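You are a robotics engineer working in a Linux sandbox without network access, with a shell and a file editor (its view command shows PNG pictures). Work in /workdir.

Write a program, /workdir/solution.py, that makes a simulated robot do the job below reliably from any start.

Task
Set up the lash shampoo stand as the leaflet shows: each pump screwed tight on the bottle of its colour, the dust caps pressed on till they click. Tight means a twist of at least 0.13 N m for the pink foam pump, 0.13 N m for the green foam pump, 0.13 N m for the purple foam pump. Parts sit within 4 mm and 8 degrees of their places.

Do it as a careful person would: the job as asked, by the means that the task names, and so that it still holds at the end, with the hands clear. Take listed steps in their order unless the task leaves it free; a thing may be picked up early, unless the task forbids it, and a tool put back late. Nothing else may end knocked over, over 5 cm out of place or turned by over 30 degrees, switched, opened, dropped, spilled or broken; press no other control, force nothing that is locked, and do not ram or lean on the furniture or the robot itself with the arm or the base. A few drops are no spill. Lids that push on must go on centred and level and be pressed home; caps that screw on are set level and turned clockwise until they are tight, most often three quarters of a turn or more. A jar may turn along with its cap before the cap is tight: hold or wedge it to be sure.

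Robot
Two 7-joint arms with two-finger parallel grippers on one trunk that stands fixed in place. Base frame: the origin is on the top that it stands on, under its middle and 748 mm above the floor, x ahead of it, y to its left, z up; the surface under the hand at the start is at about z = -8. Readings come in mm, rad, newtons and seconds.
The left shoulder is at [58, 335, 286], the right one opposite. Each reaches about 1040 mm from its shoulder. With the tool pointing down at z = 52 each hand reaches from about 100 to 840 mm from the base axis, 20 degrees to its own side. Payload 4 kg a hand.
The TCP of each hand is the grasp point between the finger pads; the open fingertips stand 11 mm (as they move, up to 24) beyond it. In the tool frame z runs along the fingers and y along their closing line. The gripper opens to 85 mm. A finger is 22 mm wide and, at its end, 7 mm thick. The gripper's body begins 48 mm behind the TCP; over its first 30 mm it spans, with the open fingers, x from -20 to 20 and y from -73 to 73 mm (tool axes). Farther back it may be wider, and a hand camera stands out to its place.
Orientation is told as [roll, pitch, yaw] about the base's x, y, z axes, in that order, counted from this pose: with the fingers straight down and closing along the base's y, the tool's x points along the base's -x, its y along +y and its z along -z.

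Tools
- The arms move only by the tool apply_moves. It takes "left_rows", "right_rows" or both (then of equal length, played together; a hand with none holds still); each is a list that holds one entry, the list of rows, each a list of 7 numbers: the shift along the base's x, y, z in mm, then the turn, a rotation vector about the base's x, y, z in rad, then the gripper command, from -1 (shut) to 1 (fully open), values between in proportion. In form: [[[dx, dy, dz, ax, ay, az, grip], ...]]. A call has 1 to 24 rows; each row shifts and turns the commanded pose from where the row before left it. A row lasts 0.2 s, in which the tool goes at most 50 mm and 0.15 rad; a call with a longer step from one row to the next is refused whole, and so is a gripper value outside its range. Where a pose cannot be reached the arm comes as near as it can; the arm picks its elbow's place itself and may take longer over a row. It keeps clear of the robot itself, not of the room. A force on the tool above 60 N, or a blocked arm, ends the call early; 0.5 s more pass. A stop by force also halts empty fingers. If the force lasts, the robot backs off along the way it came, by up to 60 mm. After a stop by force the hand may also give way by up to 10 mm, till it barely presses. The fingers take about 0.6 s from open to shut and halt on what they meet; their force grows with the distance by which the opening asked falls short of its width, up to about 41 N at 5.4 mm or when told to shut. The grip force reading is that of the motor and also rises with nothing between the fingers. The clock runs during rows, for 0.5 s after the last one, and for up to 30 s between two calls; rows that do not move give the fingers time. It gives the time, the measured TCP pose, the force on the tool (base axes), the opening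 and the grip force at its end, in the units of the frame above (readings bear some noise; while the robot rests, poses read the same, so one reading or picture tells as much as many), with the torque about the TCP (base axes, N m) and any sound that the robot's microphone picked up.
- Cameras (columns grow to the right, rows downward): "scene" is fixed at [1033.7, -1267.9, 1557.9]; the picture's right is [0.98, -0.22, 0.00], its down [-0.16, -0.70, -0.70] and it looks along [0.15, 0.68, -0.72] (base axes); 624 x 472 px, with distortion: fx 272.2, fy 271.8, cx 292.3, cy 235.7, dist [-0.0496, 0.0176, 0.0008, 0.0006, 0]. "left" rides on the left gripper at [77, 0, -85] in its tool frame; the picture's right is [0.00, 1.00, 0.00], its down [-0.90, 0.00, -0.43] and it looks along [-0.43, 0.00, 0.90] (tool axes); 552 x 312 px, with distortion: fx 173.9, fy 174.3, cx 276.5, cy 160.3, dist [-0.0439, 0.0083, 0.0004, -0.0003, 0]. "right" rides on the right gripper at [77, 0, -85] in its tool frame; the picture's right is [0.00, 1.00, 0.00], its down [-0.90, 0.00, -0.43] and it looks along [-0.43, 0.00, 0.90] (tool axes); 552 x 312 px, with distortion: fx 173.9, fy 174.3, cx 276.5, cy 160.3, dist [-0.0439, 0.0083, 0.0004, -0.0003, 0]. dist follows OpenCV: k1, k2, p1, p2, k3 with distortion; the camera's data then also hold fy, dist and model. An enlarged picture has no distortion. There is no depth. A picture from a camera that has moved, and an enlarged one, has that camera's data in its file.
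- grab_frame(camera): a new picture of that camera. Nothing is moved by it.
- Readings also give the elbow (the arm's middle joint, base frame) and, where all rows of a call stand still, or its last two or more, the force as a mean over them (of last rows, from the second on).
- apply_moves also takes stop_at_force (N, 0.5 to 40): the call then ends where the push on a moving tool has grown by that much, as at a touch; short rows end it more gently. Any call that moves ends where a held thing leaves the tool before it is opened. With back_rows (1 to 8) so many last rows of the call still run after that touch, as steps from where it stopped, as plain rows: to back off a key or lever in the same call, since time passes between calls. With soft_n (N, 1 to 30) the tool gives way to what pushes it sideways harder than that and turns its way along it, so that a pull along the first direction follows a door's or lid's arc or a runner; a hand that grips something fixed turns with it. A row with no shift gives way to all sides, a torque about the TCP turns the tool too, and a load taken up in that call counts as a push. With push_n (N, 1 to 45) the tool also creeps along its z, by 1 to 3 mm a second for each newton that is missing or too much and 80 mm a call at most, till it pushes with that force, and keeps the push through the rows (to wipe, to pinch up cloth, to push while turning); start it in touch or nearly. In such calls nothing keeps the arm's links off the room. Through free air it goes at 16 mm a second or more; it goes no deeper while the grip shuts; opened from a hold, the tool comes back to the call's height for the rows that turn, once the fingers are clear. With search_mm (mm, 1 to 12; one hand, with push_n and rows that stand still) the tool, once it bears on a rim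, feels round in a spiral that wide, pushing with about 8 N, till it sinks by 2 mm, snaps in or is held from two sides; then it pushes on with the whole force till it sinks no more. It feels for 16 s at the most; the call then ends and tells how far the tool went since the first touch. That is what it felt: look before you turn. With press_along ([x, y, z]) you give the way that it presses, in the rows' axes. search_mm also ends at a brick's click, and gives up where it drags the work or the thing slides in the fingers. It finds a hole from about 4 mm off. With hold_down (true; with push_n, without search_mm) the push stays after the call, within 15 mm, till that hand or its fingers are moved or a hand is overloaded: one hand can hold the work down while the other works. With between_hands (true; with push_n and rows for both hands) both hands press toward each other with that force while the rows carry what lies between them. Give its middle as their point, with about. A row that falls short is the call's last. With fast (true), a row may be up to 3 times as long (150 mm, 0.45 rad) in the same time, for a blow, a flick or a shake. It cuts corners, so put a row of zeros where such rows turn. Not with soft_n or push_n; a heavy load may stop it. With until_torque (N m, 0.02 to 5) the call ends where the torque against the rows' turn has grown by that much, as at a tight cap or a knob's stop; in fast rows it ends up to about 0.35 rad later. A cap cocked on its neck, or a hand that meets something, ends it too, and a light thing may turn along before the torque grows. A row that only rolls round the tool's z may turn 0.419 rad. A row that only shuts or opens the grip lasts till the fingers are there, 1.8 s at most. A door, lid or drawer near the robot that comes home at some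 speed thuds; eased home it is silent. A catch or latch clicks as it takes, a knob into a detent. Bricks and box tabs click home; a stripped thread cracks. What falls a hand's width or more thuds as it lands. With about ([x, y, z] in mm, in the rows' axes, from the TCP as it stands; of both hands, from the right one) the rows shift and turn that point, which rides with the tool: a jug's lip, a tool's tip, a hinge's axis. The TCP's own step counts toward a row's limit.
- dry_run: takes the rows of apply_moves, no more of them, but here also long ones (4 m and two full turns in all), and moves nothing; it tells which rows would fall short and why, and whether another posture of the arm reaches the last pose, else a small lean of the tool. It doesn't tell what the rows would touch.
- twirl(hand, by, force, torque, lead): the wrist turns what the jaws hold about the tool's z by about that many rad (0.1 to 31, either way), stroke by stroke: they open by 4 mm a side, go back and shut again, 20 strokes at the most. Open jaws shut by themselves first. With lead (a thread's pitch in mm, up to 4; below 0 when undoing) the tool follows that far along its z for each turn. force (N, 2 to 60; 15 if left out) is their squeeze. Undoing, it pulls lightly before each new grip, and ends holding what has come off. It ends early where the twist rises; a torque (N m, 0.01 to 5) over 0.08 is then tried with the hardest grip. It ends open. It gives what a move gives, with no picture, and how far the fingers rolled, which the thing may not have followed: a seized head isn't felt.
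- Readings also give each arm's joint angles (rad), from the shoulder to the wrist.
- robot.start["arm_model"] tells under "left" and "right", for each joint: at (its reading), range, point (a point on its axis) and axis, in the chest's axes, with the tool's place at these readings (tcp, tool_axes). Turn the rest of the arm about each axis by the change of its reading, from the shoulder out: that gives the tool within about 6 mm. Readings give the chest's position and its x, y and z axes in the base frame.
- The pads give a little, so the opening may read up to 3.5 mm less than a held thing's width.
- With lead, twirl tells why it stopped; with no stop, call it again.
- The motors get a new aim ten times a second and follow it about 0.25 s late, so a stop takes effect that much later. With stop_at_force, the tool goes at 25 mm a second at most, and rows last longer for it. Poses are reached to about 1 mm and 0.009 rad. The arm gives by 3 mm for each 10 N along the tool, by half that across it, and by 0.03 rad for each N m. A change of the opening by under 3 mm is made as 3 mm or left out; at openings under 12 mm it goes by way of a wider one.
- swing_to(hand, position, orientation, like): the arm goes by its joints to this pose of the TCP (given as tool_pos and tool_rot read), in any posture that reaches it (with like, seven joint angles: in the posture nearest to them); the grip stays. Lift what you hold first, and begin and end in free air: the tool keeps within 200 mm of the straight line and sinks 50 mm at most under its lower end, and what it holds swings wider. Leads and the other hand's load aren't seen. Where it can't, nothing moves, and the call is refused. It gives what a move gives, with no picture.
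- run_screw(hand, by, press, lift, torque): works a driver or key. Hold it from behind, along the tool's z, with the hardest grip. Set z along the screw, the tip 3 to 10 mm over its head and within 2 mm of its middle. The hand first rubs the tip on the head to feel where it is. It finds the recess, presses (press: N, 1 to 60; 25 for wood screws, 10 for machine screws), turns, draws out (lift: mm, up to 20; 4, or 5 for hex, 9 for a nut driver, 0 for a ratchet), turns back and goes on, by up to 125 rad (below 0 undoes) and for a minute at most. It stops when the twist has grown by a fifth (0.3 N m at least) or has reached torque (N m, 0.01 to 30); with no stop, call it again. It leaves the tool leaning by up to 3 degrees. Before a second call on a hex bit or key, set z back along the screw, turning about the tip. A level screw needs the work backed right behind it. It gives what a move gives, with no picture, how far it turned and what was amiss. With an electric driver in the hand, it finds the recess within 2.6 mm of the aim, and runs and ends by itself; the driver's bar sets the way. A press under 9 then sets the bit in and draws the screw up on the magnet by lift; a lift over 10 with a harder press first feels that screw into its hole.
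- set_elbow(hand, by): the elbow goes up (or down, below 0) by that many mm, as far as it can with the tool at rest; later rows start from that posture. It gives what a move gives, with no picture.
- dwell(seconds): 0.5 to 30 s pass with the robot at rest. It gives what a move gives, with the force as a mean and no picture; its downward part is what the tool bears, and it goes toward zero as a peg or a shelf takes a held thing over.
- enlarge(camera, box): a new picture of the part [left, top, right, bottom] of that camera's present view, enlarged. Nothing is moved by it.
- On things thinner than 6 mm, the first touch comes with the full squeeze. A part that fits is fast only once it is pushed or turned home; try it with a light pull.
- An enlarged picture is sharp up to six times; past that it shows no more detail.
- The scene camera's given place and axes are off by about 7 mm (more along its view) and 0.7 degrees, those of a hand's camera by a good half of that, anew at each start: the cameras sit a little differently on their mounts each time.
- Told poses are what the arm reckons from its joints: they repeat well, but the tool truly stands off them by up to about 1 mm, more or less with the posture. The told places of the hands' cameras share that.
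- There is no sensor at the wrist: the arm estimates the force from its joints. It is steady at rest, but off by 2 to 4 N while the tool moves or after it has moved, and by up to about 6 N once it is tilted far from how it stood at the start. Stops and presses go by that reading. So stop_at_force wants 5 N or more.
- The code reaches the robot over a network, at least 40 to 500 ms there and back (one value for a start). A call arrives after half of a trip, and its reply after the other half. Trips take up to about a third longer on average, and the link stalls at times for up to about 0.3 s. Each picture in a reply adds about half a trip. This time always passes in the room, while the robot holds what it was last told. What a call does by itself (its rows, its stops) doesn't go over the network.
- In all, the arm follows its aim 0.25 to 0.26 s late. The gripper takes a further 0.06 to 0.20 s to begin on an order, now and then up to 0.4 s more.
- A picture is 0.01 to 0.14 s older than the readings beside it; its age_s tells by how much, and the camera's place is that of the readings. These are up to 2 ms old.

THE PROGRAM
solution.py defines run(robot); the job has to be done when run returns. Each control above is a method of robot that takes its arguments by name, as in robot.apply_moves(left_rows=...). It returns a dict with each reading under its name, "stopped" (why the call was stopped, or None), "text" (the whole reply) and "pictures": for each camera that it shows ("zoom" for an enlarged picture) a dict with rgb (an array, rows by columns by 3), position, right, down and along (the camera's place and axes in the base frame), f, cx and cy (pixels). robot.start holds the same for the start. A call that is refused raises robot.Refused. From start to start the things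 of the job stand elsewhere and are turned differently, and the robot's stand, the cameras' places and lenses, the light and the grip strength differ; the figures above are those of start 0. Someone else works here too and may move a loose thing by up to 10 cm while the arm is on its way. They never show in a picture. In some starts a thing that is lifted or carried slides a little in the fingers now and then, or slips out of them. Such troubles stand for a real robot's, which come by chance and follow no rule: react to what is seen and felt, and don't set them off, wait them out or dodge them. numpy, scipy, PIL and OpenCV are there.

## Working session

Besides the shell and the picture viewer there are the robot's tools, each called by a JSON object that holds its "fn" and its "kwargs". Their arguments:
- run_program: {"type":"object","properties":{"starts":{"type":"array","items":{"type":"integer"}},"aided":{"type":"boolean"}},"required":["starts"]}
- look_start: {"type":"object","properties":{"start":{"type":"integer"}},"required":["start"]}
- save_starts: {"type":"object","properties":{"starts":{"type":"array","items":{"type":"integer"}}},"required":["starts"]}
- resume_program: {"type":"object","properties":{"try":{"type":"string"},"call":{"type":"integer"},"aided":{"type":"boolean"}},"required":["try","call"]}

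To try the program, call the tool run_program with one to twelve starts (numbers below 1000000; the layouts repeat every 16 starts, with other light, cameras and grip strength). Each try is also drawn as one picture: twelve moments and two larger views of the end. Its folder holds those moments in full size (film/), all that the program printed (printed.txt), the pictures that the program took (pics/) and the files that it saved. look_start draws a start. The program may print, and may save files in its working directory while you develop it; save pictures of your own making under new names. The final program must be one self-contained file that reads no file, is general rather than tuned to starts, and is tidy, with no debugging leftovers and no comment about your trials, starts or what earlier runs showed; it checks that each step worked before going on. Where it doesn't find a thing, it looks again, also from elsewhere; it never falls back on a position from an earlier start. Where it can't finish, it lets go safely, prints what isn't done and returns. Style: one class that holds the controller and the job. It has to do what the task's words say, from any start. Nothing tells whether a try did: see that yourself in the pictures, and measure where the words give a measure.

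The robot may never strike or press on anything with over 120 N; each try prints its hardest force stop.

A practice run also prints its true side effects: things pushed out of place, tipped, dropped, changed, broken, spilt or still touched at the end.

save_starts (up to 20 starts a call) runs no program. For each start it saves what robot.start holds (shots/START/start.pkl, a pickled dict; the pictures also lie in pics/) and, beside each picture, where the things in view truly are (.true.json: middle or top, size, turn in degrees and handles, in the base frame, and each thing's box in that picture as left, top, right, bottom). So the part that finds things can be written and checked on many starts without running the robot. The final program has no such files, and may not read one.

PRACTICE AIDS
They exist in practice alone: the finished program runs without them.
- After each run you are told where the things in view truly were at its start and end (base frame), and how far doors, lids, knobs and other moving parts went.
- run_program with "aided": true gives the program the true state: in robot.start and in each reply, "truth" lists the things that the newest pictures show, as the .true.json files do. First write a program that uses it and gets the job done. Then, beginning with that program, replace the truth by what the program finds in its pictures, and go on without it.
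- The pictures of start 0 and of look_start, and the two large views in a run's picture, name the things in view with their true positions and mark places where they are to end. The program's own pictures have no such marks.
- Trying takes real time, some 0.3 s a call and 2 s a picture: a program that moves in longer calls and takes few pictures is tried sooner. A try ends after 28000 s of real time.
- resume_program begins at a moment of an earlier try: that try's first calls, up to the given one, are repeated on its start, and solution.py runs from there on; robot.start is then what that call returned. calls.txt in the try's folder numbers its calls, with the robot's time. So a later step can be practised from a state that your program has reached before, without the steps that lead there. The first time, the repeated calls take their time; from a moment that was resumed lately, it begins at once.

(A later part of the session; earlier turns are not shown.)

```bash
cd /workdir && ls && wc -l src/* && cat mk.sh && cat tmp/ed.py && cat tmp/e2.py
```

```text
__pycache__
base.py
build.sh
exp.py
mk.sh
mont.py
pics
runs
shots
solution.py
src
start0
tmp
   400 src/00_head.py
   286 src/10_motion.py
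   154 src/20_grasp.py
    95 src/30_camera.py
   114 src/35_fit.py
    61 src/38_depth.py
   149 src/40_find.py
   156 src/45_locate.py
   200 src/50_handle.py
   188 src/60_job.py
    36 src/dev_exp.py
   136 src/dev_log.py
    17 src/dev_truth.py
    11 src/x0.py
    19 src/x1.py
    30 src/x2.py
  2052 total
#!/bin/bash
# ./mk.sh            dev build;  ./mk.sh final ; ./mk.sh RUN CALL  resume build
cd /workdir/src
if [ "$1" = final ]; then cat [0-9]*.py > ../solution.py
else cat [0-9]*.py dev_log.py > ../solution.py; [ -n "$2" ] && echo "RESUME = ('$1', $2)" >> ../solution.py; fi
python3 -m py_compile ../solution.py && wc -l ../solution.py
def sub(f,a,b,n=1):
    s=open('/workdir/src/'+f).read(); assert s.count(a)>=1,(f,a); assert n==0 or s.count(a)==1,('many',f,a); open('/workdir/src/'+f,'w').write(s.replace(a,b))
def func(f,name,new):
    """replace a method or function by name"""
    import re
    s=open('/workdir/src/'+f).read()
    m=re.search(r'^( *)(@[\w.]+\n *)?def '+name+r'\(',s,re.M); assert m,name
    ind=m.group(1); body=s.index('\n',m.end())
    e=re.search(r'\n\n+(?= {0,%d}[^ \n])|\n*\Z'%len(ind),s[body:])
    open('/workdir/src/'+f,'w').write(s[:m.start()]+new.strip('\n')+s[body+e.start():] if new else s[:m.start()]+s[body+e.end():])
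exec(open('/workdir/tmp/ed.py').read())
sub('00_head.py','''# The hue of each colour, as the angle of (red, blue) against green.
HUES = {"pink": 0.1, "green": -2.25, "purple": 0.95}''','''# The rough hue of each colour; the dots on the stand tell it more exactly.
HUES = {"pink": 0.3, "green": -2.25, "purple": 1.0}''')
func('00_head.py','hue_map','''
def tint(rgb):
    """Per pixel: red and blue against green as one complex number, whose angle is the hue."""
    red, green, blue = np.moveaxis(np.log(rgb.astype(np.float32) + 10), -1, 0)
    return red - green + 1j * (blue - green)
''')
func('00_head.py','colour_map','''
def colour_map(rgb, hue):
    """Per pixel: how much it looks like a hue, from 0 to 1."""
    relative = tint(rgb) * np.complex64(np.exp(-1j * hue))
    return np.clip((np.abs(relative) - 0.16) / 0.12, 0, 1) * np.clip((0.42 - np.abs(np.angle(relative))) / 0.16, 0, 1)
''')
sub('10_motion.py','        self.pockets = {}\n','        self.pockets, self.hues = {}, {}\n')
func('45_locate.py','read_dots','''
    def read_dots(self, views):
        """Gives each colour the hue of its dot on the stand, and the pocket behind that dot."""
        tints = []
        for dot in transform(self.fixed["stand"], [(x, y, 0) for x, y in DOTS]):
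            seen = [tint(sample(cv2.blur(view.rgb, (3, 3)), self.project(view, dot[None, None]))) for view in self.best_views(views, dot, 12)]
            tints.append(np.median(np.real(seen)) + 1j * np.median(np.imag(seen)))
        order = max(itertools.permutations(COLOURS), key=lambda order: np.cos(np.angle(tints) - [HUES[colour] for colour in order]).sum())
        self.pockets = dict(zip(order, POCKETS))
        self.hues = {colour: np.clip(hue - 0.05, HUES[colour] - 0.25, HUES[colour] + 0.25) for colour, hue in zip(order, np.angle(tints))}
''')
func('40_find.py','overhead','''
    def overhead(self, views, z, colour=None):
        """A map of the edges, or of a colour, that the pictures agree on in the level plane at z."""
        grid = np.dstack([*np.meshgrid(MAP_X, MAP_Y), np.full((len(MAP_Y), len(MAP_X)), z)])
        total, weights = np.zeros(grid.shape[:2] + (1 if colour else 2,), np.float32), np.zeros(grid.shape[:2], np.float32)
        for view in views:
            rows, columns = np.nonzero(sample(view.clear, self.project(view, grid[::8, ::8])))
            if len(rows) == 0:
                continue
            window = tuple(slice(max(8 * k.min() - 8, 0), 8 * k.max() + 8) for k in (rows, columns))
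            pixels = self.project(view, grid[window])
            in_sight = ~self.screened(view.told[:3, 3], grid[window][1::3, 1::3], above=z + 20)
            weight = sample(view.clear, pixels) * unit(view.told[:3, 3] - grid[window])[..., 2] ** 3
            weight *= cv2.resize(in_sight.astype(np.float32), weight.shape[::-1])
            if colour:
                layers = colour_map(sample(cv2.blur(view.rgb, (3, 3)), pixels), self.hues[colour])[..., None]
            else:
                layers = squared_edges(edge_map(sample(view.rgb, pixels)))
                layers /= cv2.dilate(norm(layers), np.ones((5, 5)))[..., None] + (3 * view.noise) ** 2
                layers -= cv2.GaussianBlur(layers, (0, 0), 4)
            total[window] += weight[..., None] * layers
            weights[window] += weight
        return total / (weights[..., None] + 0.6)
''')
sub('40_find.py','self.overhead(views, self.table + height, colours=True)[..., COLOURS.index(part.colour)]','self.overhead(views, self.table + height, part.colour)[..., 0]')
func('40_find.py','colour_share','''
    def likeness(self, part, pose, views):
        """One where the pictures show a part's colour, or a brush's black handle, at a pose; else less."""
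        def pixels(points):
            return [sample(cv2.blur(view.rgb, (3, 3)), self.project(view, transform(pose, points)[None]))[0] for view in views]

        if part.colour:
            collar = np.vstack([ring(0, 0, station, 12)[:, :3] for station in (73, 82)])
            return min(0.3 + 4 * max((colour_map(rgb, self.hues[part.colour]).mean() for rgb in pixels(collar)), default=0), 1.0)
        if part.kind == "brush":
            shades = zip(pixels(np.outer(range(15, 55, 5), UP)), pixels(np.outer(range(62, 95, 4), UP)))
            return np.clip(max(((np.median(tip) + 10) / (np.median(handle) + 10) for handle, tip in shades), default=0) - 0.8, 0.3, 1.0)
        return 1.0

    def steadiness(self, part, pose):
        """One where known things bear a part on both sides of its middle and it doesn't reach into them; else less."""
        spheres = part_spheres(part.kind)
        gaps = self.gaps(transform(pose, spheres[:, :3]), [part]) - spheres[:, 3]
        beside = (spheres[:, 2] - 0.6 * SHAPES[part.kind][-1][1]) * norm(pose[:2, 2])
        floating = max(gaps[beside < 12].min(), gaps[beside > -12].min())
        sunk = -gaps.min() if pose[2, 2] < 0.9 else 0
        return np.clip(1.4 - max(floating, sunk - 3) / 10, 0.5, 1.0)

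    def credit(self, part, pose, views):
        """A factor for the score of a part's edges at a pose."""
        return self.likeness(part, pose, views) * self.steadiness(part, pose)
''')
sub('40_find.py','self.colour_share(','self.credit(')
func('45_locate.py','recognise','''
    def recognise(self, part, pose, views, size=4.0):
        """How well the pictures show a part at about a pose; if well enough, notes just where."""
        pose, score = self.fit(part.kind, pose, views, self.looseness(pose, size, may_lean=True), [part])
        if abs(pose[2, 2]) > 0.96:
            upright = make_pose(np.zeros(3), axis_frame(UP * np.sign(pose[2, 2])))
            upright = shifted(upright, self.middle(part.kind, pose) - self.middle(part.kind, upright))
            upright, upright_score = self.fit(part.kind, upright, views, self.looseness(upright, 2.0), [part], (0.6, 0.2))
            if upright_score > 0.85 * score:
                pose, score = upright, upright_score
        score *= self.credit(part, pose, views)
        if score > SEEN:
            self.note(part, pose)
        return score
''')
func('45_locate.py','inspect','''
    def inspect(self, part, pose):
        """Looks closely whether a part is at about a pose, and whether the loose ones round it still are at theirs."""
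        middle = self.middle(part.kind, pose)
        views = self.close_views(middle, 215, 85, 2, transform(pose, part_spheres(part.kind)[:, :3]) + 12 * UP)
        score = self.recognise(part, pose, views)
        if score < (SEEN if part.kind == "cap" else SURE):
            for found, found_score in self.search(part, views, RESTS[part.kind], middle, 70)[:1]:
                score = max(score, self.recognise(part, found, views, 2.0)) if found_score > score else score
        for other in self.parts:
            if score > SEEN and other is not part and other.foot is not None and other.seat is None:
                other_pose = self.part_pose(other)
                in_view = [len(self.visible_edges(view, other.kind, other_pose, [other])) > 55 for view in views]
                if all(in_view) and self.recognise(other, other_pose, views, 2.0) <= SEEN:
                    other.in_doubt = True
        return score > SEEN
''')
func('45_locate.py','locate','''
    def scan(self, point):
        """Wide pictures of the table round a point, from sides that leave little of it hidden."""
        point = np.r_[point[:2], self.table + 30]
        floor = np.vstack([ring(*point, radius)[::4, :3] for radius in range(15, 130, 25)])
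        return self.close_views(point, 310, 170, 4, floor[self.gaps(floor, self.parts) > 3])

    def locate(self, part, everywhere=True):
        """Finds a part: where it was last seen, else round there, else anywhere on the table or under the rack."""
        part.in_doubt = False
        if part.foot is not None and self.inspect(part, self.part_pose(part)):
            return
        part.foot, part.seat = None, None
        scans = [lambda: self.scan(part.seen_at), lambda: self.survey_table()[1],
                 lambda: self.scan(self.middle("rack", self.fixed.get("rack", self.fixed["stand"])))]
        for scan in scans if everywhere else scans[:1]:
            views = scan()
            found = self.search(part, views, RESTS[part.kind], part.seen_at)
            if not found or found[0][1] < SURE:
                found = sorted(found + self.search(part, views, ODD_RESTS[part.kind], part.seen_at), key=lambda result: -result[1])
            if any(score > HINT / 2 and self.inspect(part, pose) for pose, score in found[:3]):
                return
        raise Trouble(f"the {self.name(part)} is nowhere to be seen")
''')
func('40_find.py','search','''
    def search(self, part, views, rests, near, reach=1200):
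        """Poses, with scores and the best first, at which the pictures may show a part; those far from a point count less."""
        found = []
        for rest in rests:
            station, height, rise = rest
            spots = [(point, yaw) for point, yaw in self.spots(part, views, rest) if norm((point - near)[:2]) < reach
                     and self.gaps(point - UP * 12 * (height < 40 and rise == 1), self.parts) > -3 and not self.is_other(part, point)]
            for point, yaw in spots[:4 if part.colour else 12]:
                yaws = [0.0] if abs(rise) == 1 else np.radians(np.arange(0, 360, 24)) if yaw is None else (yaw, yaw + np.pi)
                axes = heading(np.array(yaws)) * np.sqrt(1 - rise ** 2) + UP * rise
                guesses = [make_pose(point - station * axis, axis_frame(axis)) for axis in axes]
                pose, score = self.best_fit(part.kind, guesses, views, lambda pose: self.looseness(pose, 4), [part])
                score *= self.credit(part, pose, self.best_views(views, point, 6)) * np.interp(norm(point - near), (200, 600), (1, 0.6))
                found.append((pose @ CAP_FLIP if part.kind == "cap" and pose[:3, 2] @ part.axis < -0.5 else pose, score))
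                if part.colour and score > 2 * SEEN:
                    return found[-1:]
        return list(distinct(sorted(found, key=lambda result: -result[1]), lambda result: result[0], 8, 25))
''')
func('00_head.py','distinct','''
def distinct(options, pose_of, count, shift=60):
    """The first options whose poses differ clearly from those before them."""
    chosen = []
    for option in options:
        pose = pose_of(option)
        if len(chosen) < count and all(turn_between(pose, other) > 0.25 or norm(pose[:3, 3] - other[:3, 3]) > shift for other in chosen):
            chosen.append(pose)
            yield option
''')
sub('45_locate.py','''RESTS[part.kind][:3 if part.kind == "pump" else 1])''','''RESTS[part.kind][:3 if part.kind == "pump" else 1], part.seen_at)''')
sub('00_head.py','''# Scores of a fit from which a thing may be there, and from which it is taken to be there.
HINT, SEEN = 0.1, 0.2''','''# Scores of a fit from which a thing may be there, is taken to be there, and needs no second thought.
HINT, SEEN, SURE = 0.1, 0.2, 0.3''')
func('30_camera.py','vantages','''
    def vantages(self, hand, target, distance, sights):
        """Tool poses from which the camera sees a point clear of the fingers, their costs, and which sights they miss."""
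        yaws = yaw_matrix(np.radians(np.arange(0, 360, 20.0)))
        leans = np.vstack([np.zeros(3)] + [lean * heading(np.radians(np.arange(0, 360, 45.0))) for lean in (0.3, 0.6)])
        axes = (turn_matrix(leans)[:, None] @ yaws @ TOOL_DOWN).reshape(-1, 3, 3)
        poses = np.concatenate([make_pose(target - axes @ (CAMERA_MOUNT[:3, 3] + far * SIGHT_LINE), axes)
                                for far in (distance, distance + 70)])
        cost = self.rate(hand, poses, [], 85.0, [], self.load(hand), 18.0) + np.repeat([0.0, 1.5], len(axes))
        poses, cost = poses[np.isfinite(cost)], cost[np.isfinite(cost)]
        missed = [self.hidden(eye, sights, [part for part in self.parts if part.foot is not None and norm(part.seen_at - target) < 50])
                  for eye in (poses @ CAMERA_MOUNT)[:, :3, 3]]
        return poses, cost, np.reshape(missed, (len(poses), len(sights)))
''')
func('30_camera.py','look_around','''
    def look_around(self, hand, target, distance, radius, count, sights=None, by_turning=False):
        """Pictures of a place from several sides; 'by_turning' also turns the camera widely between them."""
        poses, cost, missed = self.vantages(hand, target, distance, np.array([target + 25 * UP]) if sights is None else sights)
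        directions, wanted, views = poses[:, :3, :3] @ SIGHT_LINE, np.ones(missed.shape[1]), []
        for _ in range(count + 5):
            total = cost + 10 * missed @ wanted / max(wanted.sum(), 1e-9) + 0.5 * self.effort(hand, poses) + 3 * (1 + directions[:, 2])
            if len(views) == count or not np.isfinite(total).any():
                break
            best = np.argmin(total)
            alike = np.arccos(np.clip(directions @ directions[best], -1, 1))
            turned = turn_between(poses, poses[best])
            if self.travel(hand, poses[best], opening=85.0):
                views.append(self.look(hand, target, radius))
                wanted *= np.where(missed[best], 1.0, 0.4)
                cost = cost + 6 * np.exp(-(alike / 0.4) ** 2) + (10 * np.exp(-(turned / 1.3) ** 2) if by_turning else 0)
            cost[turned < 0.5] = np.inf
        return views
''')
sub('45_locate.py','count - len(views), sights=sights)','count - len(views), sights)')
sub('45_locate.py','245, 95, 5, True)','245, 95, 5, by_turning=True)')
# dev
sub('dev_log.py','''        ok = super().recognise(part, pose, views, size); p, s = self.last_fit
        if ok: p = self.part_pose(part); s = s if abs(p[2, 2]) > .9999 or abs(p[2, 2]) < .96 else self.scores[-2]
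''','''        s = super().recognise(part, pose, views, size); p = self.last_fit[0]; ok = s > SEEN
        if ok: p = self.part_pose(part)
''')
sub('dev_log.py','''col {self.colour_share(part, p, views):.2f}\'''','''col {self.likeness(part, p, views):.2f} std {self.steadiness(part, p):.2f}\'''')
sub('dev_log.py','''self.err(part.kind, p, part.colour))
        return ok''','''self.err(part.kind, p, part.colour))
        return s''')
sub('dev_log.py','def search(self, part, views, rests):','def search(self, part, views, rests, near, reach=1200):')
sub('dev_log.py','rests=rests)','rests=rests, near=near, reach=reach)')
sub('dev_log.py','super().search(part, views, rests)','super().search(part, views, rests, near, reach)')
sub('dev_log.py','''for p, s in r[:4]]); return r''','''for p, s in r[:4]], 'TRUE', [(t['centre'], t['tilt']) for t in self.seen if part.kind in t['name'] and 'tray' not in t['name'] and (part.colour or '') in t['name']]); return r''')
sub('dev_log.py','''        self.n += 1
        try: r = super().call''','''        if DROPS and control == 'swing_to' and self.held[a['hand']] and id(self.held[a['hand']].part) not in self.dropped and self.dice.random() < DROPS:
            h = a['hand']; self.dropped.add(id(self.held[h].part)); q = self.angles(h); q = q + self.dice.uniform(0.05, 1) * (np.array(a['like']) - q); p = self.links(h, q).tool
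            self.call('swing_to', hand=h, position=p[:3, 3].tolist(), like=q.tolist(), orientation=Rotation.from_matrix(p[:3, :3] @ TOOL_DOWN).as_euler("xyz").tolist())
            pp = self.pose(h) @ self.held[h].in_hand; self.say('FORCED DROP', self.name(self.held[h].part), self.middle(self.held[h].part.kind, pp), pp[:3, 2])
            o = self.opening[h]; self.opening[h] = 70; self.call('apply_moves', **self.rows(h, np.zeros((5, 6)))); self.opening[h] = o
            return self.call('apply_moves', **self.rows(h, np.zeros((1, 6))))
        self.n += 1
        try: r = super().call''')
sub('dev_log.py','''    n = 0; depth = 0;''','''    dropped = set(); dice = np.random.default_rng()
    n = 0; depth = 0;''')
sub('dev_log.py','RESUME = None; LIMIT = 1000','RESUME = None; LIMIT = 1000; DROPS = 0')
```

```bash
cd /workdir && cat src/00_head.py src/10_motion.py
```

```text
"""Sets up the lash shampoo stand in the leaflet's order: bottles, pumps, dust caps, brushes.

Lengths are in mm, angles in rad. Poses are 4 x 4 matrices in the base frame. Every loose part
is a body of revolution, given by its foot point and its axis; a "station" is a distance from
the foot along that axis.
"""
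import contextlib
import functools
import itertools
import re
from types import SimpleNamespace as Record

import cv2
import numpy as np
from scipy import ndimage
from scipy.optimize import least_squares
from scipy.spatial import ConvexHull
from scipy.spatial.distance import cdist
from scipy.spatial.transform import Rotation

HANDS = ("left", "right")
SIDES, OTHER = {"left": 1, "right": -1}, {"left": "right", "right": "left"}
COLOURS = ("pink", "green", "purple")
UP = np.array([0.0, 0.0, 1.0])
TOOL_DOWN = np.diag([-1.0, 1.0, -1.0])
UPPER_ARM, FOREARM, WRIST_TO_TCP, ELBOW_OUT = 420.8, 314.3, 309.5, 0.45

# A hand camera in its tool frame (right, down, along, place), and a line of sight that clears the fingers.
CAMERA_MOUNT = np.array([[0, -0.9027, -0.4303, 77], [1, 0, 0, 0], [0, -0.4303, 0.9027, -85], [0, 0, 0, 1.0]])
SIGHT_LINE = np.array([-0.2, 0.0, 0.98])
PICTURE_SIZE, CONTRAST_UNIT = (552, 312), 10000
# The survey goes on at a height above all that stands on the table; its stops are x, y and an outward lean.
SAFE_HEIGHT = 340.0
SURVEY_STOPS = {
    "left": ((330, 300, 0), (440, 480, 0), (480, 340, 0), (600, 480, 0.2), (740, 400, 0.35), (620, 290, 0.2),
             (720, 180, 0.35), (520, 160, 0)),
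    "right": ((230, -390, 0), (250, -250, 0), (400, -380, 0), (400, -190, -0.1), (560, -240, 0.1), (660, -110, 0.3),
              (480, -60, 0), (330, -70, 0)),
}

# Maps of the table top cover these x and y.
MAP_CELL = 2.0
MAP_X, MAP_Y = np.arange(40, 1120, MAP_CELL), np.arange(-560, 860, MAP_CELL)

# The stand, in a frame on the middle of its top.
STAND_SIZE = np.array([210.0, 90.0, 32.0])
POCKETS = ((-68.0, 12.0), (0.0, 12.0), (68.0, 12.0))
DOTS = ((-68.0, -26.0), (0.0, -26.0), (68.0, -26.0))
BRUSH_HOLES = ((-34.0, -28.0), (34.0, -28.0))
POCKET_RADIUS, DOT_RADIUS, BRUSH_HOLE_RADIUS, POCKET_DEPTH = 20.7, 5.0, 5.3, 24.5

# The trays, in a frame on the table under their middle.
TRAY_SIZE, TRAY_FLOOR, TRAY_RIM = np.array([250.0, 280.0]), 6.0, 12.0
RACK_SIZE, RACK_Y, RACK_HOLES, RACK_HOLE_RADIUS = np.array([220.0, 44.0, 82.0]), 70.0, (-72.0, 0.0, 72.0), 11.5
SOCKETS, SOCKET_RADII, SOCKET_HEIGHT = ((-40.0, 60.0), (40.0, 60.0)), (6.2, 10.0), 30.0

# The leaflet's board, in a frame under the middle of its lower edge.
LEAFLET_SIZE, LEAFLET_SLOPE = np.array([420.0, 297.0, 8.0]), np.radians(63)

# Each kind of part as a stack of cylinders: first station, last station, radius.
SHAPES = {
    "bottle": ((0, 80, 20.0), (80, 95, 15.0)),
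    "pump": ((0, 52, 2.1), (52, 68, 10.0), (68, 86.5, 18.5), (86.5, 93.5, 14.6), (93.5, 115, 13.0)),
    "cap": ((0, 34, 17.5),),
    "brush": ((0, 78, 5.0), (78, 98, 7.5)),
}
# The same more finely, for the cameras: station, radius, and whether that circle shows as a line.
PROFILES = {
    "bottle": ((0, 18, 0), (2, 19.8, 0), (37, 20.1, 1), (67, 20.1, 1), (75.3, 19.8, 0), (79, 18.3, 0), (81, 14.3, 0),
               (95, 14.7, 0), (95, 11.8, 1)),
    "pump": ((0, 2.2, 1), (53, 2.3, 0), (53, 4.3, 1), (62.5, 10, 0), (68.5, 10, 0), (68.5, 18.5, 1), (85, 18.7, 0),
             (86, 17.9, 0), (86, 14.8, 1), (92.2, 14.7, 0), (93, 13.6, 0), (93, 7, 0), (104.7, 7, 0),
             (104.7, 10.3, 1), (113.8, 10.4, 0)),
    "cap": ((0, 17.3, 1), (33.2, 17.1, 1)),
    "brush": ((0, 3.2, 0), (58, 4.8, 1), (75.7, 5.2, 1), (88.7, 7.6, 0), (94, 7, 0), (98, 3.2, 0)),
}
# How each kind may rest: the station by which it is spotted, its height over the table, the axis's upward part.
RESTS = {
    "bottle": ((86, 90, 1.0), (19, 23, 0.0)),
    "pump": ((77, 23, 0.0), (77, 23, -0.3), (77, 91, 1.0), (77, 41, -1.0)),
    "cap": ((33, 36, 1.0), (17, 20, 0.0)),
    "brush": ((88, 94, 1.0), (50, 8, 0.0)),
}
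# The same for a part that has fallen onto other things or leans on them.
ODD_RESTS = {
    "bottle": ((86, 118, 1.0), (86, 105, 0.9), (86, 75, 0.7), (86, 50, 0.35), (19, 52, 0.0), (19, 45, -0.4), (19, 80, -1.0)),
    "pump": ((77, 25, -0.6), (77, 35, -0.85), (77, 45, 0.5), (77, 52, 0.0), (77, 60, -0.7), (77, 80, 0.85), (77, 102, 0.0),
             (77, 112, 0.85), (77, 118, 0.3), (77, 105, -0.8)),
    "cap": ((33, 65, 1.0), (17, 50, 0.0), (33, 115, 1.0), (17, 100, 0.0), (33, 141, 1.0), (17, 125, 0.0)),
    "brush": ((50, 37, 0.0), (50, 24, 0.35), (50, 24, -0.35), (50, 45, 0.75), (50, 45, -0.75), (50, 75, 0.8), (50, 95, 0.0)),
}
# The rough hue of each colour; the dots on the stand tell it more exactly.
HUES = {"pink": 0.3, "green": -2.25, "purple": 1.0}
# Where the pads may take each kind: station, width there, reluctance. Only the first serves to fit it.
HOLDS = {
    "bottle": ((62.0, 40.0, 0.0), (40.0, 40.0, 0.5), (88.0, 30.0, 2.0), (15.0, 40.0, 2.0)),
    "pump": ((77.5, 37.0, 0.0), (109.0, 20.5, 3.5), (38.0, 4.5, 3.5), (15.0, 4.5, 4.5)),
    "cap": ((21.0, 35.0, 0.0), (13.0, 35.0, 0.5)),
    "brush": ((62.0, 11.0, 0.0), (40.0, 10.0, 1.0), (15.0, 9.0, 2.0)),
}
BRACING_HOLDS = ((45.0, 40.0, 0.0), (55.0, 40.0, 0.0), (64.0, 40.0, 0.0))
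CAP_FLIP = np.array([[1, 0, 0, 0], [0, -1, 0, 0], [0, 0, -1, 33.2], [0, 0, 0, 1]])
SQUEEZE = {"bottle": 10.0, "pump": 10.0, "cap": 4.5, "brush": 10.0}
# Each kind's seat: the height of its foot over the stand's top, and the way down to it from where it first enters.
SEAT_HEIGHT = {"bottle": -24.5, "pump": -8.5, "cap": 74.0, "brush": -24.0}
SEAT_WAY = {"bottle": 24.5, "pump": 79.0, "cap": 29.0, "brush": 24.0}
# The gap that is kept from things on the way, and how far each kind may slide down in the fingers.
MARGIN, SAG = 14.0, {"bottle": 24.0, "pump": 0.0, "cap": 0.0, "brush": 10.0}
PUSH_LENGTHS = (20.0, 40.0)
# A pump is turned by its shoulder while the fingertips bear on its collar and keep it level. The other hand
# holds the bottle; where it can't, a harder push jams the bottle in its pocket.
THREAD_TRAVEL, THREAD_TURNS, COLLAR_TOP, SHOULDER_WIDTH = 4.5, 1.5, 86.5, 29.2
TIGHT_TWIST, SCREW_PUSH, JAM_PUSH, CAP_PUSH = 0.13, 15.0, 45.0, 45.0
# Scores of a fit from which a thing may be there, and from which it is taken to be there.
HINT, SEEN = 0.1, 0.2
ATTEMPTS = 9


class Trouble(Exception):
    """A step did not work out."""


def unit(v):
    v = np.asarray(v, float)
    return v / np.maximum(np.linalg.norm(v, axis=-1, keepdims=True), 1e-9)


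def norm(v):
    return np.linalg.norm(v, axis=-1)


def turn_matrix(rotvec):
    rotvec = np.asarray(rotvec, float)
    return Rotation.from_rotvec(rotvec.reshape(-1, 3)).as_matrix().reshape(rotvec.shape[:-1] + (3, 3))


def yaw_matrix(angle):
    return turn_matrix(np.multiply.outer(angle, UP))


def heading(angle):
    return np.stack([np.cos(angle), np.sin(angle), np.zeros_like(angle, float)], -1)


def make_pose(position, axes):
    position, axes = np.asarray(position, float), np.asarray(axes, float)
    pose = np.zeros(np.broadcast_shapes(position.shape[:-1], axes.shape[:-2]) + (4, 4))
    pose[..., :3, :3], pose[..., :3, 3], pose[..., 3, 3] = axes, position, 1.0
    return pose


def shifted(pose, by):
    return make_pose(pose[..., :3, 3] + by, pose[..., :3, :3])


def transform(pose, points):
    """Points (n x 3) given in the frame of each pose, in the outer frame."""
    return np.asarray(points, float) @ np.swapaxes(pose[..., :3, :3], -1, -2) + pose[..., None, :3, 3]


def axis_frame(axis):
    """Axes whose z is the given one and whose x is as near to straight up as it can be."""
    x = UP - axis * axis[2] if abs(axis[2]) < 0.95 else np.array([1.0, 0, 0]) - axis * axis[0]
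    x = unit(x)
    return np.stack([x, np.cross(axis, x), axis], -1)


def zyz_angles(axes):
    """The turns about z, the new y and the newest z that lead to these axes."""
    return np.stack([np.arctan2(axes[..., 1, 2], axes[..., 0, 2]), np.arccos(np.clip(axes[..., 2, 2], -1, 1)),
                     np.arctan2(axes[..., 2, 1], -axes[..., 2, 0])], -1)


def turn_between(poses, pose):
    """The angles by which poses are turned from another."""
    return np.arccos(np.clip(((poses[..., :3, :3] * pose[:3, :3]).sum((-2, -1)) - 1) / 2, -1, 1))


def distinct(options, pose_of, count):
    """The first options whose poses differ clearly from those before them."""
    chosen = []
    for option in options:
        pose = pose_of(option)
        if len(chosen) < count and all(turn_between(pose, other) > 0.25 or norm(pose[:3, 3] - other[:3, 3]) > 60 for other in chosen):
            chosen.append(pose)
            yield option


def pose_steps(path):
    """Shifts and rotation vectors between successive poses."""
    turns = path[1:, :3, :3] @ np.swapaxes(path[:-1, :3, :3], -1, -2)
    return np.hstack([np.diff(path[:, :3, 3], axis=0), Rotation.from_matrix(turns).as_rotvec()])


def leg(start, goal, stride):
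    """The rows of a straight move that starts and ends gently."""
    whole = pose_steps(np.array([start, goal]))[0]
    count = int(np.ceil(1.2 * max(norm(whole[:3]) / stride, norm(whole[3:]) / 0.14)))
    weights = np.r_[0.45, np.ones(count - 1), 0.45] if count > 2 else np.ones(max(count, 1))
    return np.outer(weights / weights.sum(), whole)


def fingertip(opening):
    """How far the fingertips stand beyond the TCP."""
    return np.sqrt(57.0 ** 2 - (opening / 2 - 5.8) ** 2) - 32.6


def hand_spheres(opening):
    """Spheres (x, y, z, radius) in the tool frame that cover the fingers, hand, camera and wrist."""
    half, tip = opening / 2, fingertip(opening)
    finger = [(x, half + 3.5, tip - back, 3.6) for x in (-8, 0, 8) for back in (3, 11)]
    finger += [(x, half + 6, tip - back, 6.5) for x in (-5, 5) for back in (20, 31)]
    finger += [(x, half + 11, tip - 45, 13) for x in (-7, 7)]
    finger += [(0, (half + 78) / 2, tip - 60, 14), (0, 53 + opening / 8, -68, 13), (0, 24, -72, 24)]
    body = [(0, 0, -70, 22), (0, 0, -102, 42), (-42, 0, -100, 24), (80, 0, -90, 20), (56, 0, -106, 16),
            (64, -28, -135, 24), (64, 0, -135, 24), (64, 28, -135, 24), (48, 0, -165, 24)]
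    body += [(0, 0, z, 44) for z in (-140, -180, -220, -260)] + [(0, 0, -305, 54)]
    return np.array(finger + [(x, -y, z, r) for x, y, z, r in finger] + body, float)


@functools.cache
def part_spheres(kind):
    """Spheres (x, y, z, radius) in a part's own frame that roughly fill it."""
    spheres = []
    for first, last, radius in SHAPES[kind]:
        inset = min(radius, (last - first) / 2)
        count = int((last - first - 2 * inset) / 10) + 2
        spheres += [(0, 0, s, radius) for s in np.unique(np.linspace(first + inset, last - inset, count))]
    return np.array(spheres, float)


def placed(pose, spheres):
    return np.column_stack([transform(pose, spheres[:, :3]), spheres[:, 3]])


def apart(covers, cover):
    """The least gap between each of several sets of spheres and one other set, all given as middles and radii."""
    gaps = (cdist(covers[0].reshape(-1, 3), cover[0]) - cover[1]).min(1)
    return (gaps.reshape(covers[0].shape[:-1]) - covers[1]).min(-1)


def ring(x, y, z, radius):
    """Points and tangents (n x 6) of a level circle."""
    out = heading(np.linspace(0, 2 * np.pi, int(8 + 1.6 * radius), endpoint=False))
    return np.hstack([(x, y, z) + radius * out, np.cross(UP, out)])


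def rectangle(x, y, z, size):
    """Points and tangents (n x 6) of a level rectangle."""
    corners = (x, y, z) + np.array([(-1, -1, 0), (1, -1, 0), (1, 1, 0), (-1, 1, 0)]) * (size[0] / 2, size[1] / 2, 0)
    return np.array([(*point, *unit(b - a)) for a, b in zip(corners, np.roll(corners, -1, 0))
                     for point in np.linspace(a, b, int(norm(b - a) / 8))[1:-1]])


def leaflet_board():
    axes = turn_matrix([LEAFLET_SLOPE, 0, 0])
    return make_pose(axes[:, 1] * LEAFLET_SIZE[1] / 2, axes)


@functools.cache
def fixed_boxes(kind):
    """The boxes that make up the stand, a tray or the leaflet: the pose of each one's middle and half its size."""
    def box(x, y, top, size):
        return make_pose([x, y, top - size[2] / 2], np.eye(3)), np.array(size) / 2

    if kind == "stand":
        return [box(0, 0, 0, STAND_SIZE)]
    if kind == "leaflet":
        return [(leaflet_board(), LEAFLET_SIZE / 2), box(0, 160, 220, (LEAFLET_SIZE[0], 70, 220))]
    if kind == "sockets":
        return [box(x, y, SOCKET_HEIGHT, (18, 18, SOCKET_HEIGHT)) for x, y in SOCKETS]
    if kind == "rack":
        legs = [box(side * (RACK_SIZE[0] / 2 - 2), RACK_Y, RACK_SIZE[2], (4, *RACK_SIZE[1:])) for side in (-1, 1)]
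        return legs + [box(0, RACK_Y, RACK_SIZE[2], (*RACK_SIZE[:2], 4))]
    boxes = [box(0, 0, TRAY_FLOOR, (*TRAY_SIZE, TRAY_FLOOR))]
    for side in (-1, 1):
        boxes += [box(side * (TRAY_SIZE[0] / 2 - 2), 0, TRAY_RIM, (4, TRAY_SIZE[1], TRAY_RIM)),
                  box(0, side * (TRAY_SIZE[1] / 2 - 2), TRAY_RIM, (TRAY_SIZE[0], 4, TRAY_RIM))]
    return boxes


@functools.cache
def fixed_edges(kind):
    """The edges of the stand, a tray or the leaflet that show from above, in its own frame."""
    if kind == "leaflet":
        edges = rectangle(0, 0, 0, LEAFLET_SIZE)
        return np.hstack([transform(leaflet_board(), edges[:, :3]), edges[:, 3:] @ leaflet_board()[:3, :3].T])
    if kind == "stand":
        circles = ((POCKETS, POCKET_RADIUS), (DOTS, DOT_RADIUS), (BRUSH_HOLES, BRUSH_HOLE_RADIUS))
        return np.vstack([rectangle(0, 0, 0, STAND_SIZE)]
                         + [ring(x, y, 0, radius) for places, radius in circles for x, y in places])
    if kind == "sockets":
        return np.vstack([ring(x, y, SOCKET_HEIGHT, radius) for x, y in SOCKETS for radius in SOCKET_RADII])
    if kind == "rack":
        return np.vstack([rectangle(0, RACK_Y, RACK_SIZE[2], RACK_SIZE)]
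                         + [ring(x, RACK_Y, RACK_SIZE[2], RACK_HOLE_RADIUS) for x in RACK_HOLES])
    return np.vstack([rectangle(0, 0, TRAY_RIM, TRAY_SIZE), rectangle(0, 0, TRAY_RIM, TRAY_SIZE - 6),
                      rectangle(0, 0, 0, TRAY_SIZE)])


def part_edges(kind, eye):
    """The outline and the lines of a part that an eye sees; all in the part's frame."""
    profile = np.array(PROFILES[kind], float)
    stations, radii = np.r_[0, profile[:, 0], profile[-1, 0]], np.r_[0, profile[:, 1], 0]
    rise, flare = np.diff(stations), np.diff(radii)
    # A band of the surface faces the eye where rise * (eye . outward) exceeds its limit.
    limits = rise * radii[:-1] + flare * (eye[2] - stations[:-1])
    edges = []
    for k, (station, radius, shows) in enumerate(profile):
        circle = ring(0, 0, station, radius)
        faces = np.outer(circle[:, :2] @ eye[:2] / radius, rise[k:k + 2]) > limits[k:k + 2]
        convex = rise[k] * flare[k + 1] < flare[k] * rise[k + 1]
        edges.append(circle[faces.any(1) & (bool(shows) | (convex & ~faces.all(1)))])
        if abs(limits[k]) < rise[k] * norm(eye[:2]) and rise[k] > 2:
            share = ((np.arange(rise[k] // 2) + 0.5) / (rise[k] // 2))[:, None]
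< truncated lines 316-433 >
...    raise Trouble(f"the {self.name(held.part)} slipped out of the fingers")

    @staticmethod
    def name(part):
        return f"{part.colour} {part.kind}" if part.colour else part.kind

    def set_jaws(self, hand, opening):
        self.opening[hand] = float(np.clip(opening, 0, 85))
        self.play(hand, np.zeros((1, 6)))
        return self.state[hand + "_opening"]

    def move(self, hand, goal, stride=40.0, **options):
        """Moves straight to a pose nearby."""
        return self.play(hand, leg(self.pose(hand), goal, stride), **options)

    def lower(self, hand, goal, force=6.0):
        """Moves straight toward a pose till the tool meets something; tells whether it did."""
        for _ in range(4):
            before, idle = self.pose(hand)[:3, 3], np.array(self.state[hand + "_contact_force"])
            stopped = self.move(hand, goal, 10.0, stop_at_force=force)["stopped"]
            pushed = np.dot(idle - self.state[hand + "_contact_force"], unit(goal[:3, 3] - before))
            if pushed > force + 1 or not stopped:
                return pushed > force + 1
            if norm(self.pose(hand)[:3, 3] - before) < 1.0:
                break
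        return True

    def settle(self, hand, goal):
        """Moves to a pose and takes out what the arm misses it by."""
        for _ in range(3):
            self.move(hand, goal, 25.0)
            miss = pose_steps(np.array([self.pose(hand), goal]))[0]
            if norm(miss[:3]) < 0.35 and norm(miss[3:]) < 0.005:
                break

    # ------------------------------------------------------------------ reach and room

    def shoulder(self, hand):
        return np.array(self.state["chest position"]) + (60.0, 330.0 if hand == "left" else -330.0, 0.0)

    def links(self, hand, angles):
        """The joints' points and axes, and the tool's pose, for sets of joint angles."""
        model = self.arm_model[hand]
        moved = make_pose(self.state["chest position"], np.transpose(self.state["chest axes"]))
        points, axes = [], []
        for k, (point, axis) in enumerate(zip(np.array(model["point"]), unit(model["axis"]))):
            turn = turn_matrix(np.multiply.outer(angles[..., k] - model["at"][k], axis))
            moved = moved @ make_pose(point - turn @ point, turn)
            points.append(transform(moved, [point])[..., 0, :])
            axes.append(moved[..., :3, :3] @ axis)
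        return Record(points=np.stack(points, -2), axes=np.stack(axes, -2), elbow=points[3], wrist=points[5],
                      tool=moved @ make_pose(model["tcp"], np.transpose(model["tool_axes"])))

    def posture(self, hand, poses):
        """Roughly, the arm's reach, elbow, wrist and joint angles for tool poses, with the elbow up and out.

        The angles come in two sets, the second with the wrist flipped."""
        side = SIDES[hand]
        wrist = poses[..., :3, 3] - WRIST_TO_TCP * poses[..., :3, 2]
        line = wrist - self.shoulder(hand)
        reach, ahead = norm(line), unit(line)
        along = np.minimum((reach ** 2 + UPPER_ARM ** 2 - FOREARM ** 2) / (2 * reach), UPPER_ARM - 0.5)
        left = unit(np.cross(UP, ahead))
        bulge = unit(np.cross(ahead, left) + ELBOW_OUT * side * left)
        upper = along[..., None] * ahead + np.sqrt(UPPER_ARM ** 2 - along ** 2)[..., None] * bulge
        hinge = np.cross(bulge, ahead)
        upper_axes, fore_axes = (np.stack([np.cross(hinge, link), hinge, link], -1) for link in (unit(upper), unit(line - upper)))
        flex = np.arccos(np.clip((upper_axes * fore_axes)[..., 2:].sum(-2), -1, 1))
        in_forearm = np.swapaxes(fore_axes, -1, -2) @ poses[..., :3, :3] * (-1, -1, 1)
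        angles = np.concatenate([zyz_angles(upper_axes), flex, zyz_angles(in_forearm)], -1)
        flipped = (angles - np.pi * np.sign(angles) * (0, 0, 0, 0, 1, 0, 1)) * (1, 1, 1, 1, 1, -1, 1)
        return Record(reach=reach, elbow=self.shoulder(hand) + upper, wrist=wrist, tool=poses,
                      angles=np.array([angles, flipped]) * (-side, 1, side, 1, side, 1, side))

    def solve(self, hand, pose, angles):
        """The joint angles, near to the given ones, that take the tool to a pose or as near to it as they can."""
        low, high = np.transpose(self.arm_model[hand]["range"])
        for _ in range(12):
            arm = self.links(hand, angles)
            rates = np.hstack([np.cross(arm.axes, arm.tool[:3, 3] - arm.points), 300 * arm.axes])
            miss = pose_steps(np.array([arm.tool, pose]))[0] * (1, 1, 1, 300, 300, 300)
            if norm(miss) < 0.05:
                break
            change = rates @ np.linalg.solve(rates.T @ rates + (40 + 30 * norm(miss)) * np.eye(6), miss)
            angles = np.clip(angles + change / max(1, norm(change) / 0.4), low + (0.02, 0.02, 0.02, 0.15, 0.02, 0.02, 0.02), high - 0.02)
        return angles

    @staticmethod
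    def strain(posture):
        """For either set of angles: zero for an easy posture, rising to one at the joints' ends."""
        azimuth, _, _, _, twist, bend, roll = np.moveaxis(np.abs(posture.angles), -1, 0)
        return functools.reduce(np.maximum, [0, (posture.reach - 670) / 58, (340 - posture.reach) / 75, (azimuth - 2.3) / 0.6,
                                             twist - 1.6, (bend - 1.65) / 0.33, (0.55 - bend) / 0.35, (roll - 2.3) / 0.6])

    def boxes(self, skip):
        return [(pose @ middle, half) for kind, pose in self.fixed.items() if kind not in skip
                for middle, half in fixed_boxes(kind)["floor" in skip and kind.endswith("tray"):]]

    def overhang(self, points):
        """How far points lie outside the stretch of table on which the things of the job stand."""
        corners = np.vstack([transform(pose, half * np.array([(-1, -1, 0), (1, -1, 0), (1, 1, 0), (-1, 1, 0)]))
                             for pose, half in self.boxes(())])
        sides = ConvexHull(corners[:, :2]).equations
        return (points[..., :2] @ sides[:, :2].T + sides[:, 2]).max(-1)

    def gaps(self, points, skip=()):
        """Distance from points to the nearest thing in the room but for the parts, or named things, to skip."""
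        flat = points.reshape(-1, 3)
        if len(flat) == 0:
            return points[..., 0]
        gap = flat[:, 2] - (-np.inf if "floor" in skip else self.table)
        if self.field is not None:
            cells = np.rint((flat - self.field.origin) / self.field.cell).astype(int)
            inside = np.all((cells >= 0) & (cells < self.field.distance.shape), axis=1)
            gap[inside] = np.minimum(gap[inside], self.field.distance[tuple(cells[inside].T)])
        low = np.flatnonzero(flat[:, 2] < self.table + 380)
        near, near_gap = flat[low], gap[low]
        for pose, half in self.boxes(skip):
            outside = np.abs((near - pose[:3, 3]) @ pose[:3, :3]) - half
            near_gap = np.minimum(near_gap, norm(np.maximum(outside, 0)) + np.minimum(outside.max(1), 0))
        for part in self.parts:
            if part.foot is None or any(part is other for other in skip):
                continue
            close = np.flatnonzero(norm(near - part.foot) < 210)
            station = (near[close] - part.foot) @ part.axis
            radial = norm(near[close] - part.foot - np.outer(station, part.axis))
            for first, last, radius in SHAPES[part.kind]:
                a, b = np.maximum(first - station, station - last), radial - radius
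                distance = np.hypot(np.maximum(a, 0), np.maximum(b, 0)) + np.minimum(np.maximum(a, b), 0)
                near_gap[close] = np.minimum(near_gap[close], distance)
        gap[low] = near_gap
        return gap.reshape(points.shape[:-1])

    @staticmethod
    def cover(arm, opening, load=None):
        """Middles and radii of spheres round hand, forearm and load (spheres in the tool frame) in each posture.

        The farther a piece is from the fingertips, the more it is asked to keep away."""
        spheres = hand_spheres(opening)
        radii = spheres[:, 3] + np.clip(-spheres[:, 2] - 25, 0, 200) * 0.05
        if load is not None:
            spheres, radii = np.vstack([spheres, load]), np.r_[radii, load[:, 3]]
        share = np.array([0.15, 0.3, 0.5, 0.75, 1.0])[:, None]
        forearm = arm.wrist[..., None, :] * (1 - share) + arm.elbow[..., None, :] * share
        return np.concatenate([transform(arm.tool, spheres[:, :3]), forearm], -2), np.r_[radii, 60, 60, 65, 65, 70]

    def room(self, arm, opening, skip=(), load=None):
        """The least gap between an arm and the things in the room, in each posture."""
        points, radii = self.cover(arm, opening, load)
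        return (self.gaps(points, skip) - radii).min(-1)

    def load(self, hand):
        held = self.held[hand]
        return placed(held.in_hand, part_spheres(held.part.kind)) if held else np.zeros((0, 4))

    # ------------------------------------------------------------------ routes

    def within_reach(self, hand, pose):
        """The pose, shifted level toward or away from the shoulder as far as the arm needs."""
        line = self.posture(hand, pose).wrist - self.shoulder(hand)
        level = norm(line[:2])
        limits = np.sqrt(np.maximum(np.array([330.0, 705.0]) ** 2 - line[2] ** 2, 150.0 ** 2))
        return shifted(pose, np.r_[line[:2] / level, 0] * (np.clip(level, *limits) - level))

    def clearance(self, hand, arm):
        """Like room, for a hand with its present opening and load, and with the other arm where it now is."""
        other, held = OTHER[hand], self.held[hand]
        in_the_way = self.cover(self.links(other, self.angles(other)), self.state[other + "_opening"], self.load(other))
        opening, load = self.state[hand + "_opening"], self.load(hand)
        sagged = self.gaps(transform(arm.tool, load[:, :3]) - UP * (SAG[held.part.kind] if held else 0)) - load[:, 3]
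        return np.min([self.room(arm, opening, load=load), apart(self.cover(arm, opening, load), in_the_way),
                       sagged.min(-1, initial=np.inf)], 0)

    def stops_between(self, hand, first, last):
        """Joint angles, without the first, that cut a swing into short ones whose ends lie in a line."""
        stops = np.linspace(first, last, int(np.abs(last - first)[:6].max() / 1.0) + 2)
        tools = self.links(hand, stops).tool
        line = make_pose(np.linspace(tools[0, :3, 3], tools[-1, :3, 3], len(stops)), tools[:, :3, :3])
        return [self.solve(hand, self.within_reach(hand, pose), angles) for pose, angles in zip(line[1:-1], stops[1:-1])] + [last]

    def route(self, hand, goal, then):
        """The joint angles at the stops of a free way to a pose: a low one, that keeps a load over the table."""
        onward = self.posture(hand, np.array([goal, *then]))
        costs = self.strain(onward).max(1) ** 2 + 0.05 * np.abs(onward.angles[:, 0] - self.angles(hand)).max(1)
        joints = np.array([self.angles(hand), self.solve(hand, goal, onward.angles[costs.argmin(), 0])])
        ends = self.links(hand, joints).tool
        if norm(ends[1, :3, 3] - goal[:3, 3]) > 3:
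            return None
        at_ends, best, best_cost = self.clearance(hand, self.links(hand, joints)) - 1.5, None, np.inf
        for rank, (lift, back) in enumerate([(None, 0), *itertools.product((0, 30, 60, 120, 190, 270), (0, 70))]):
            if rank / 3 >= best_cost:
                break
            rises = np.zeros(2) if lift is None else ends[:, 2, 3].max() + lift - ends[:, 2, 3]
            corners = shifted(ends, np.outer(rises, UP) - back * ends[:, :3, 2] * (1, 1, 0))
            first, last = (self.solve(hand, self.within_reach(hand, corner), angles) if rise else angles
                           for corner, rise, angles in zip(corners, rises, joints))
            stops = [joints[0]]
            for corner in (first, last, joints[1]):
                stops += self.stops_between(hand, stops[-1], corner) if norm(corner - stops[-1]) > 0 else []
            arm = self.links(hand, np.vstack([joints] + [np.linspace(a, b, int(norm(b - a) / 0.03) + 3) for a, b in zip(stops, stops[1:])]))
            gaps, path = self.clearance(hand, arm), arm.tool[:, :3, 3]
            wanted = np.minimum((at_ends + cdist(path, ends[:, :3, 3]) / 5).min(1), MARGIN - 1.5)
            cost = rank / 3 + max((wanted - gaps).max(), 0)
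            if self.held[hand]:
                cost += max(self.overhang(path).max() - max(*self.overhang(path[:2]), -90) - 30, 0) / 20
            if gaps.min() >= min(4, *at_ends) and cost < best_cost:
                best, best_cost = stops[1:], cost
        return best

    def can_follow(self, hand, poses):
        """Whether the arm can go straight through these poses from where it is."""
        steps = pose_steps(np.array([self.pose(hand), *poses]))
        return "fall short" not in self.robot.dry_run(**self.rows(hand, steps))["text"]

    def go(self, hand, goal, then=()):
        """Swings an arm to a pose; tells whether it got there and can go on through the poses in 'then'."""
        stops = self.route(hand, goal, then)
        for angles in stops or ():
            pose = self.links(hand, angles).tool
            try:
                reply = self.call("swing_to", hand=hand, position=pose[:3, 3].tolist(), like=angles.tolist(),
                                  orientation=Rotation.from_matrix(pose[:3, :3] @ TOOL_DOWN).as_euler("xyz").tolist())
            except self.robot.Refused:
                return False
            self.check_grip(hand)
            if reply["stopped"]:
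                raise Trouble(f"the {hand} arm was stopped on its way: {reply['stopped']}")
        return stops is not None and (len(then) == 0 or self.can_follow(hand, then))

    def park(self, hand):
        """Takes a hand out to its side, clear of the other one."""
        side = SIDES[hand]
        if hand not in self.parked:
            poses = make_pose([330, side * 520, SAFE_HEIGHT + 20], yaw_matrix(np.radians(np.arange(0, 360, 45))) @ TOOL_DOWN)
            rolls = self.posture(hand, poses).angles[0, :, 6]
            if not any(self.go(hand, pose) for pose in poses[np.argsort(np.abs(rolls - self.angles(hand)[6] / 2))[:3]]):
                raise Trouble(f"the {hand} arm found no way out to its side")
            self.parked.add(hand)

    def travel(self, hand, goal, then=(), opening=None):
        """Like go, with the other hand out of the way; at the end, empty jaws are set to an opening."""
        self.park(OTHER[hand])
        self.parked.discard(hand)
        if not self.go(hand, goal, then):
            return False
        if opening not in (None, self.opening[hand]) and not self.held[hand]:
            self.set_jaws(hand, opening)
        return True

    def effort(self, hand, poses):
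        """The largest turn of a joint on the way to each pose."""
        arm = self.posture(hand, poses)
        return np.choose(self.strain(arm).argmin(0), np.abs(arm.angles - self.angles(hand)).max(-1))
```

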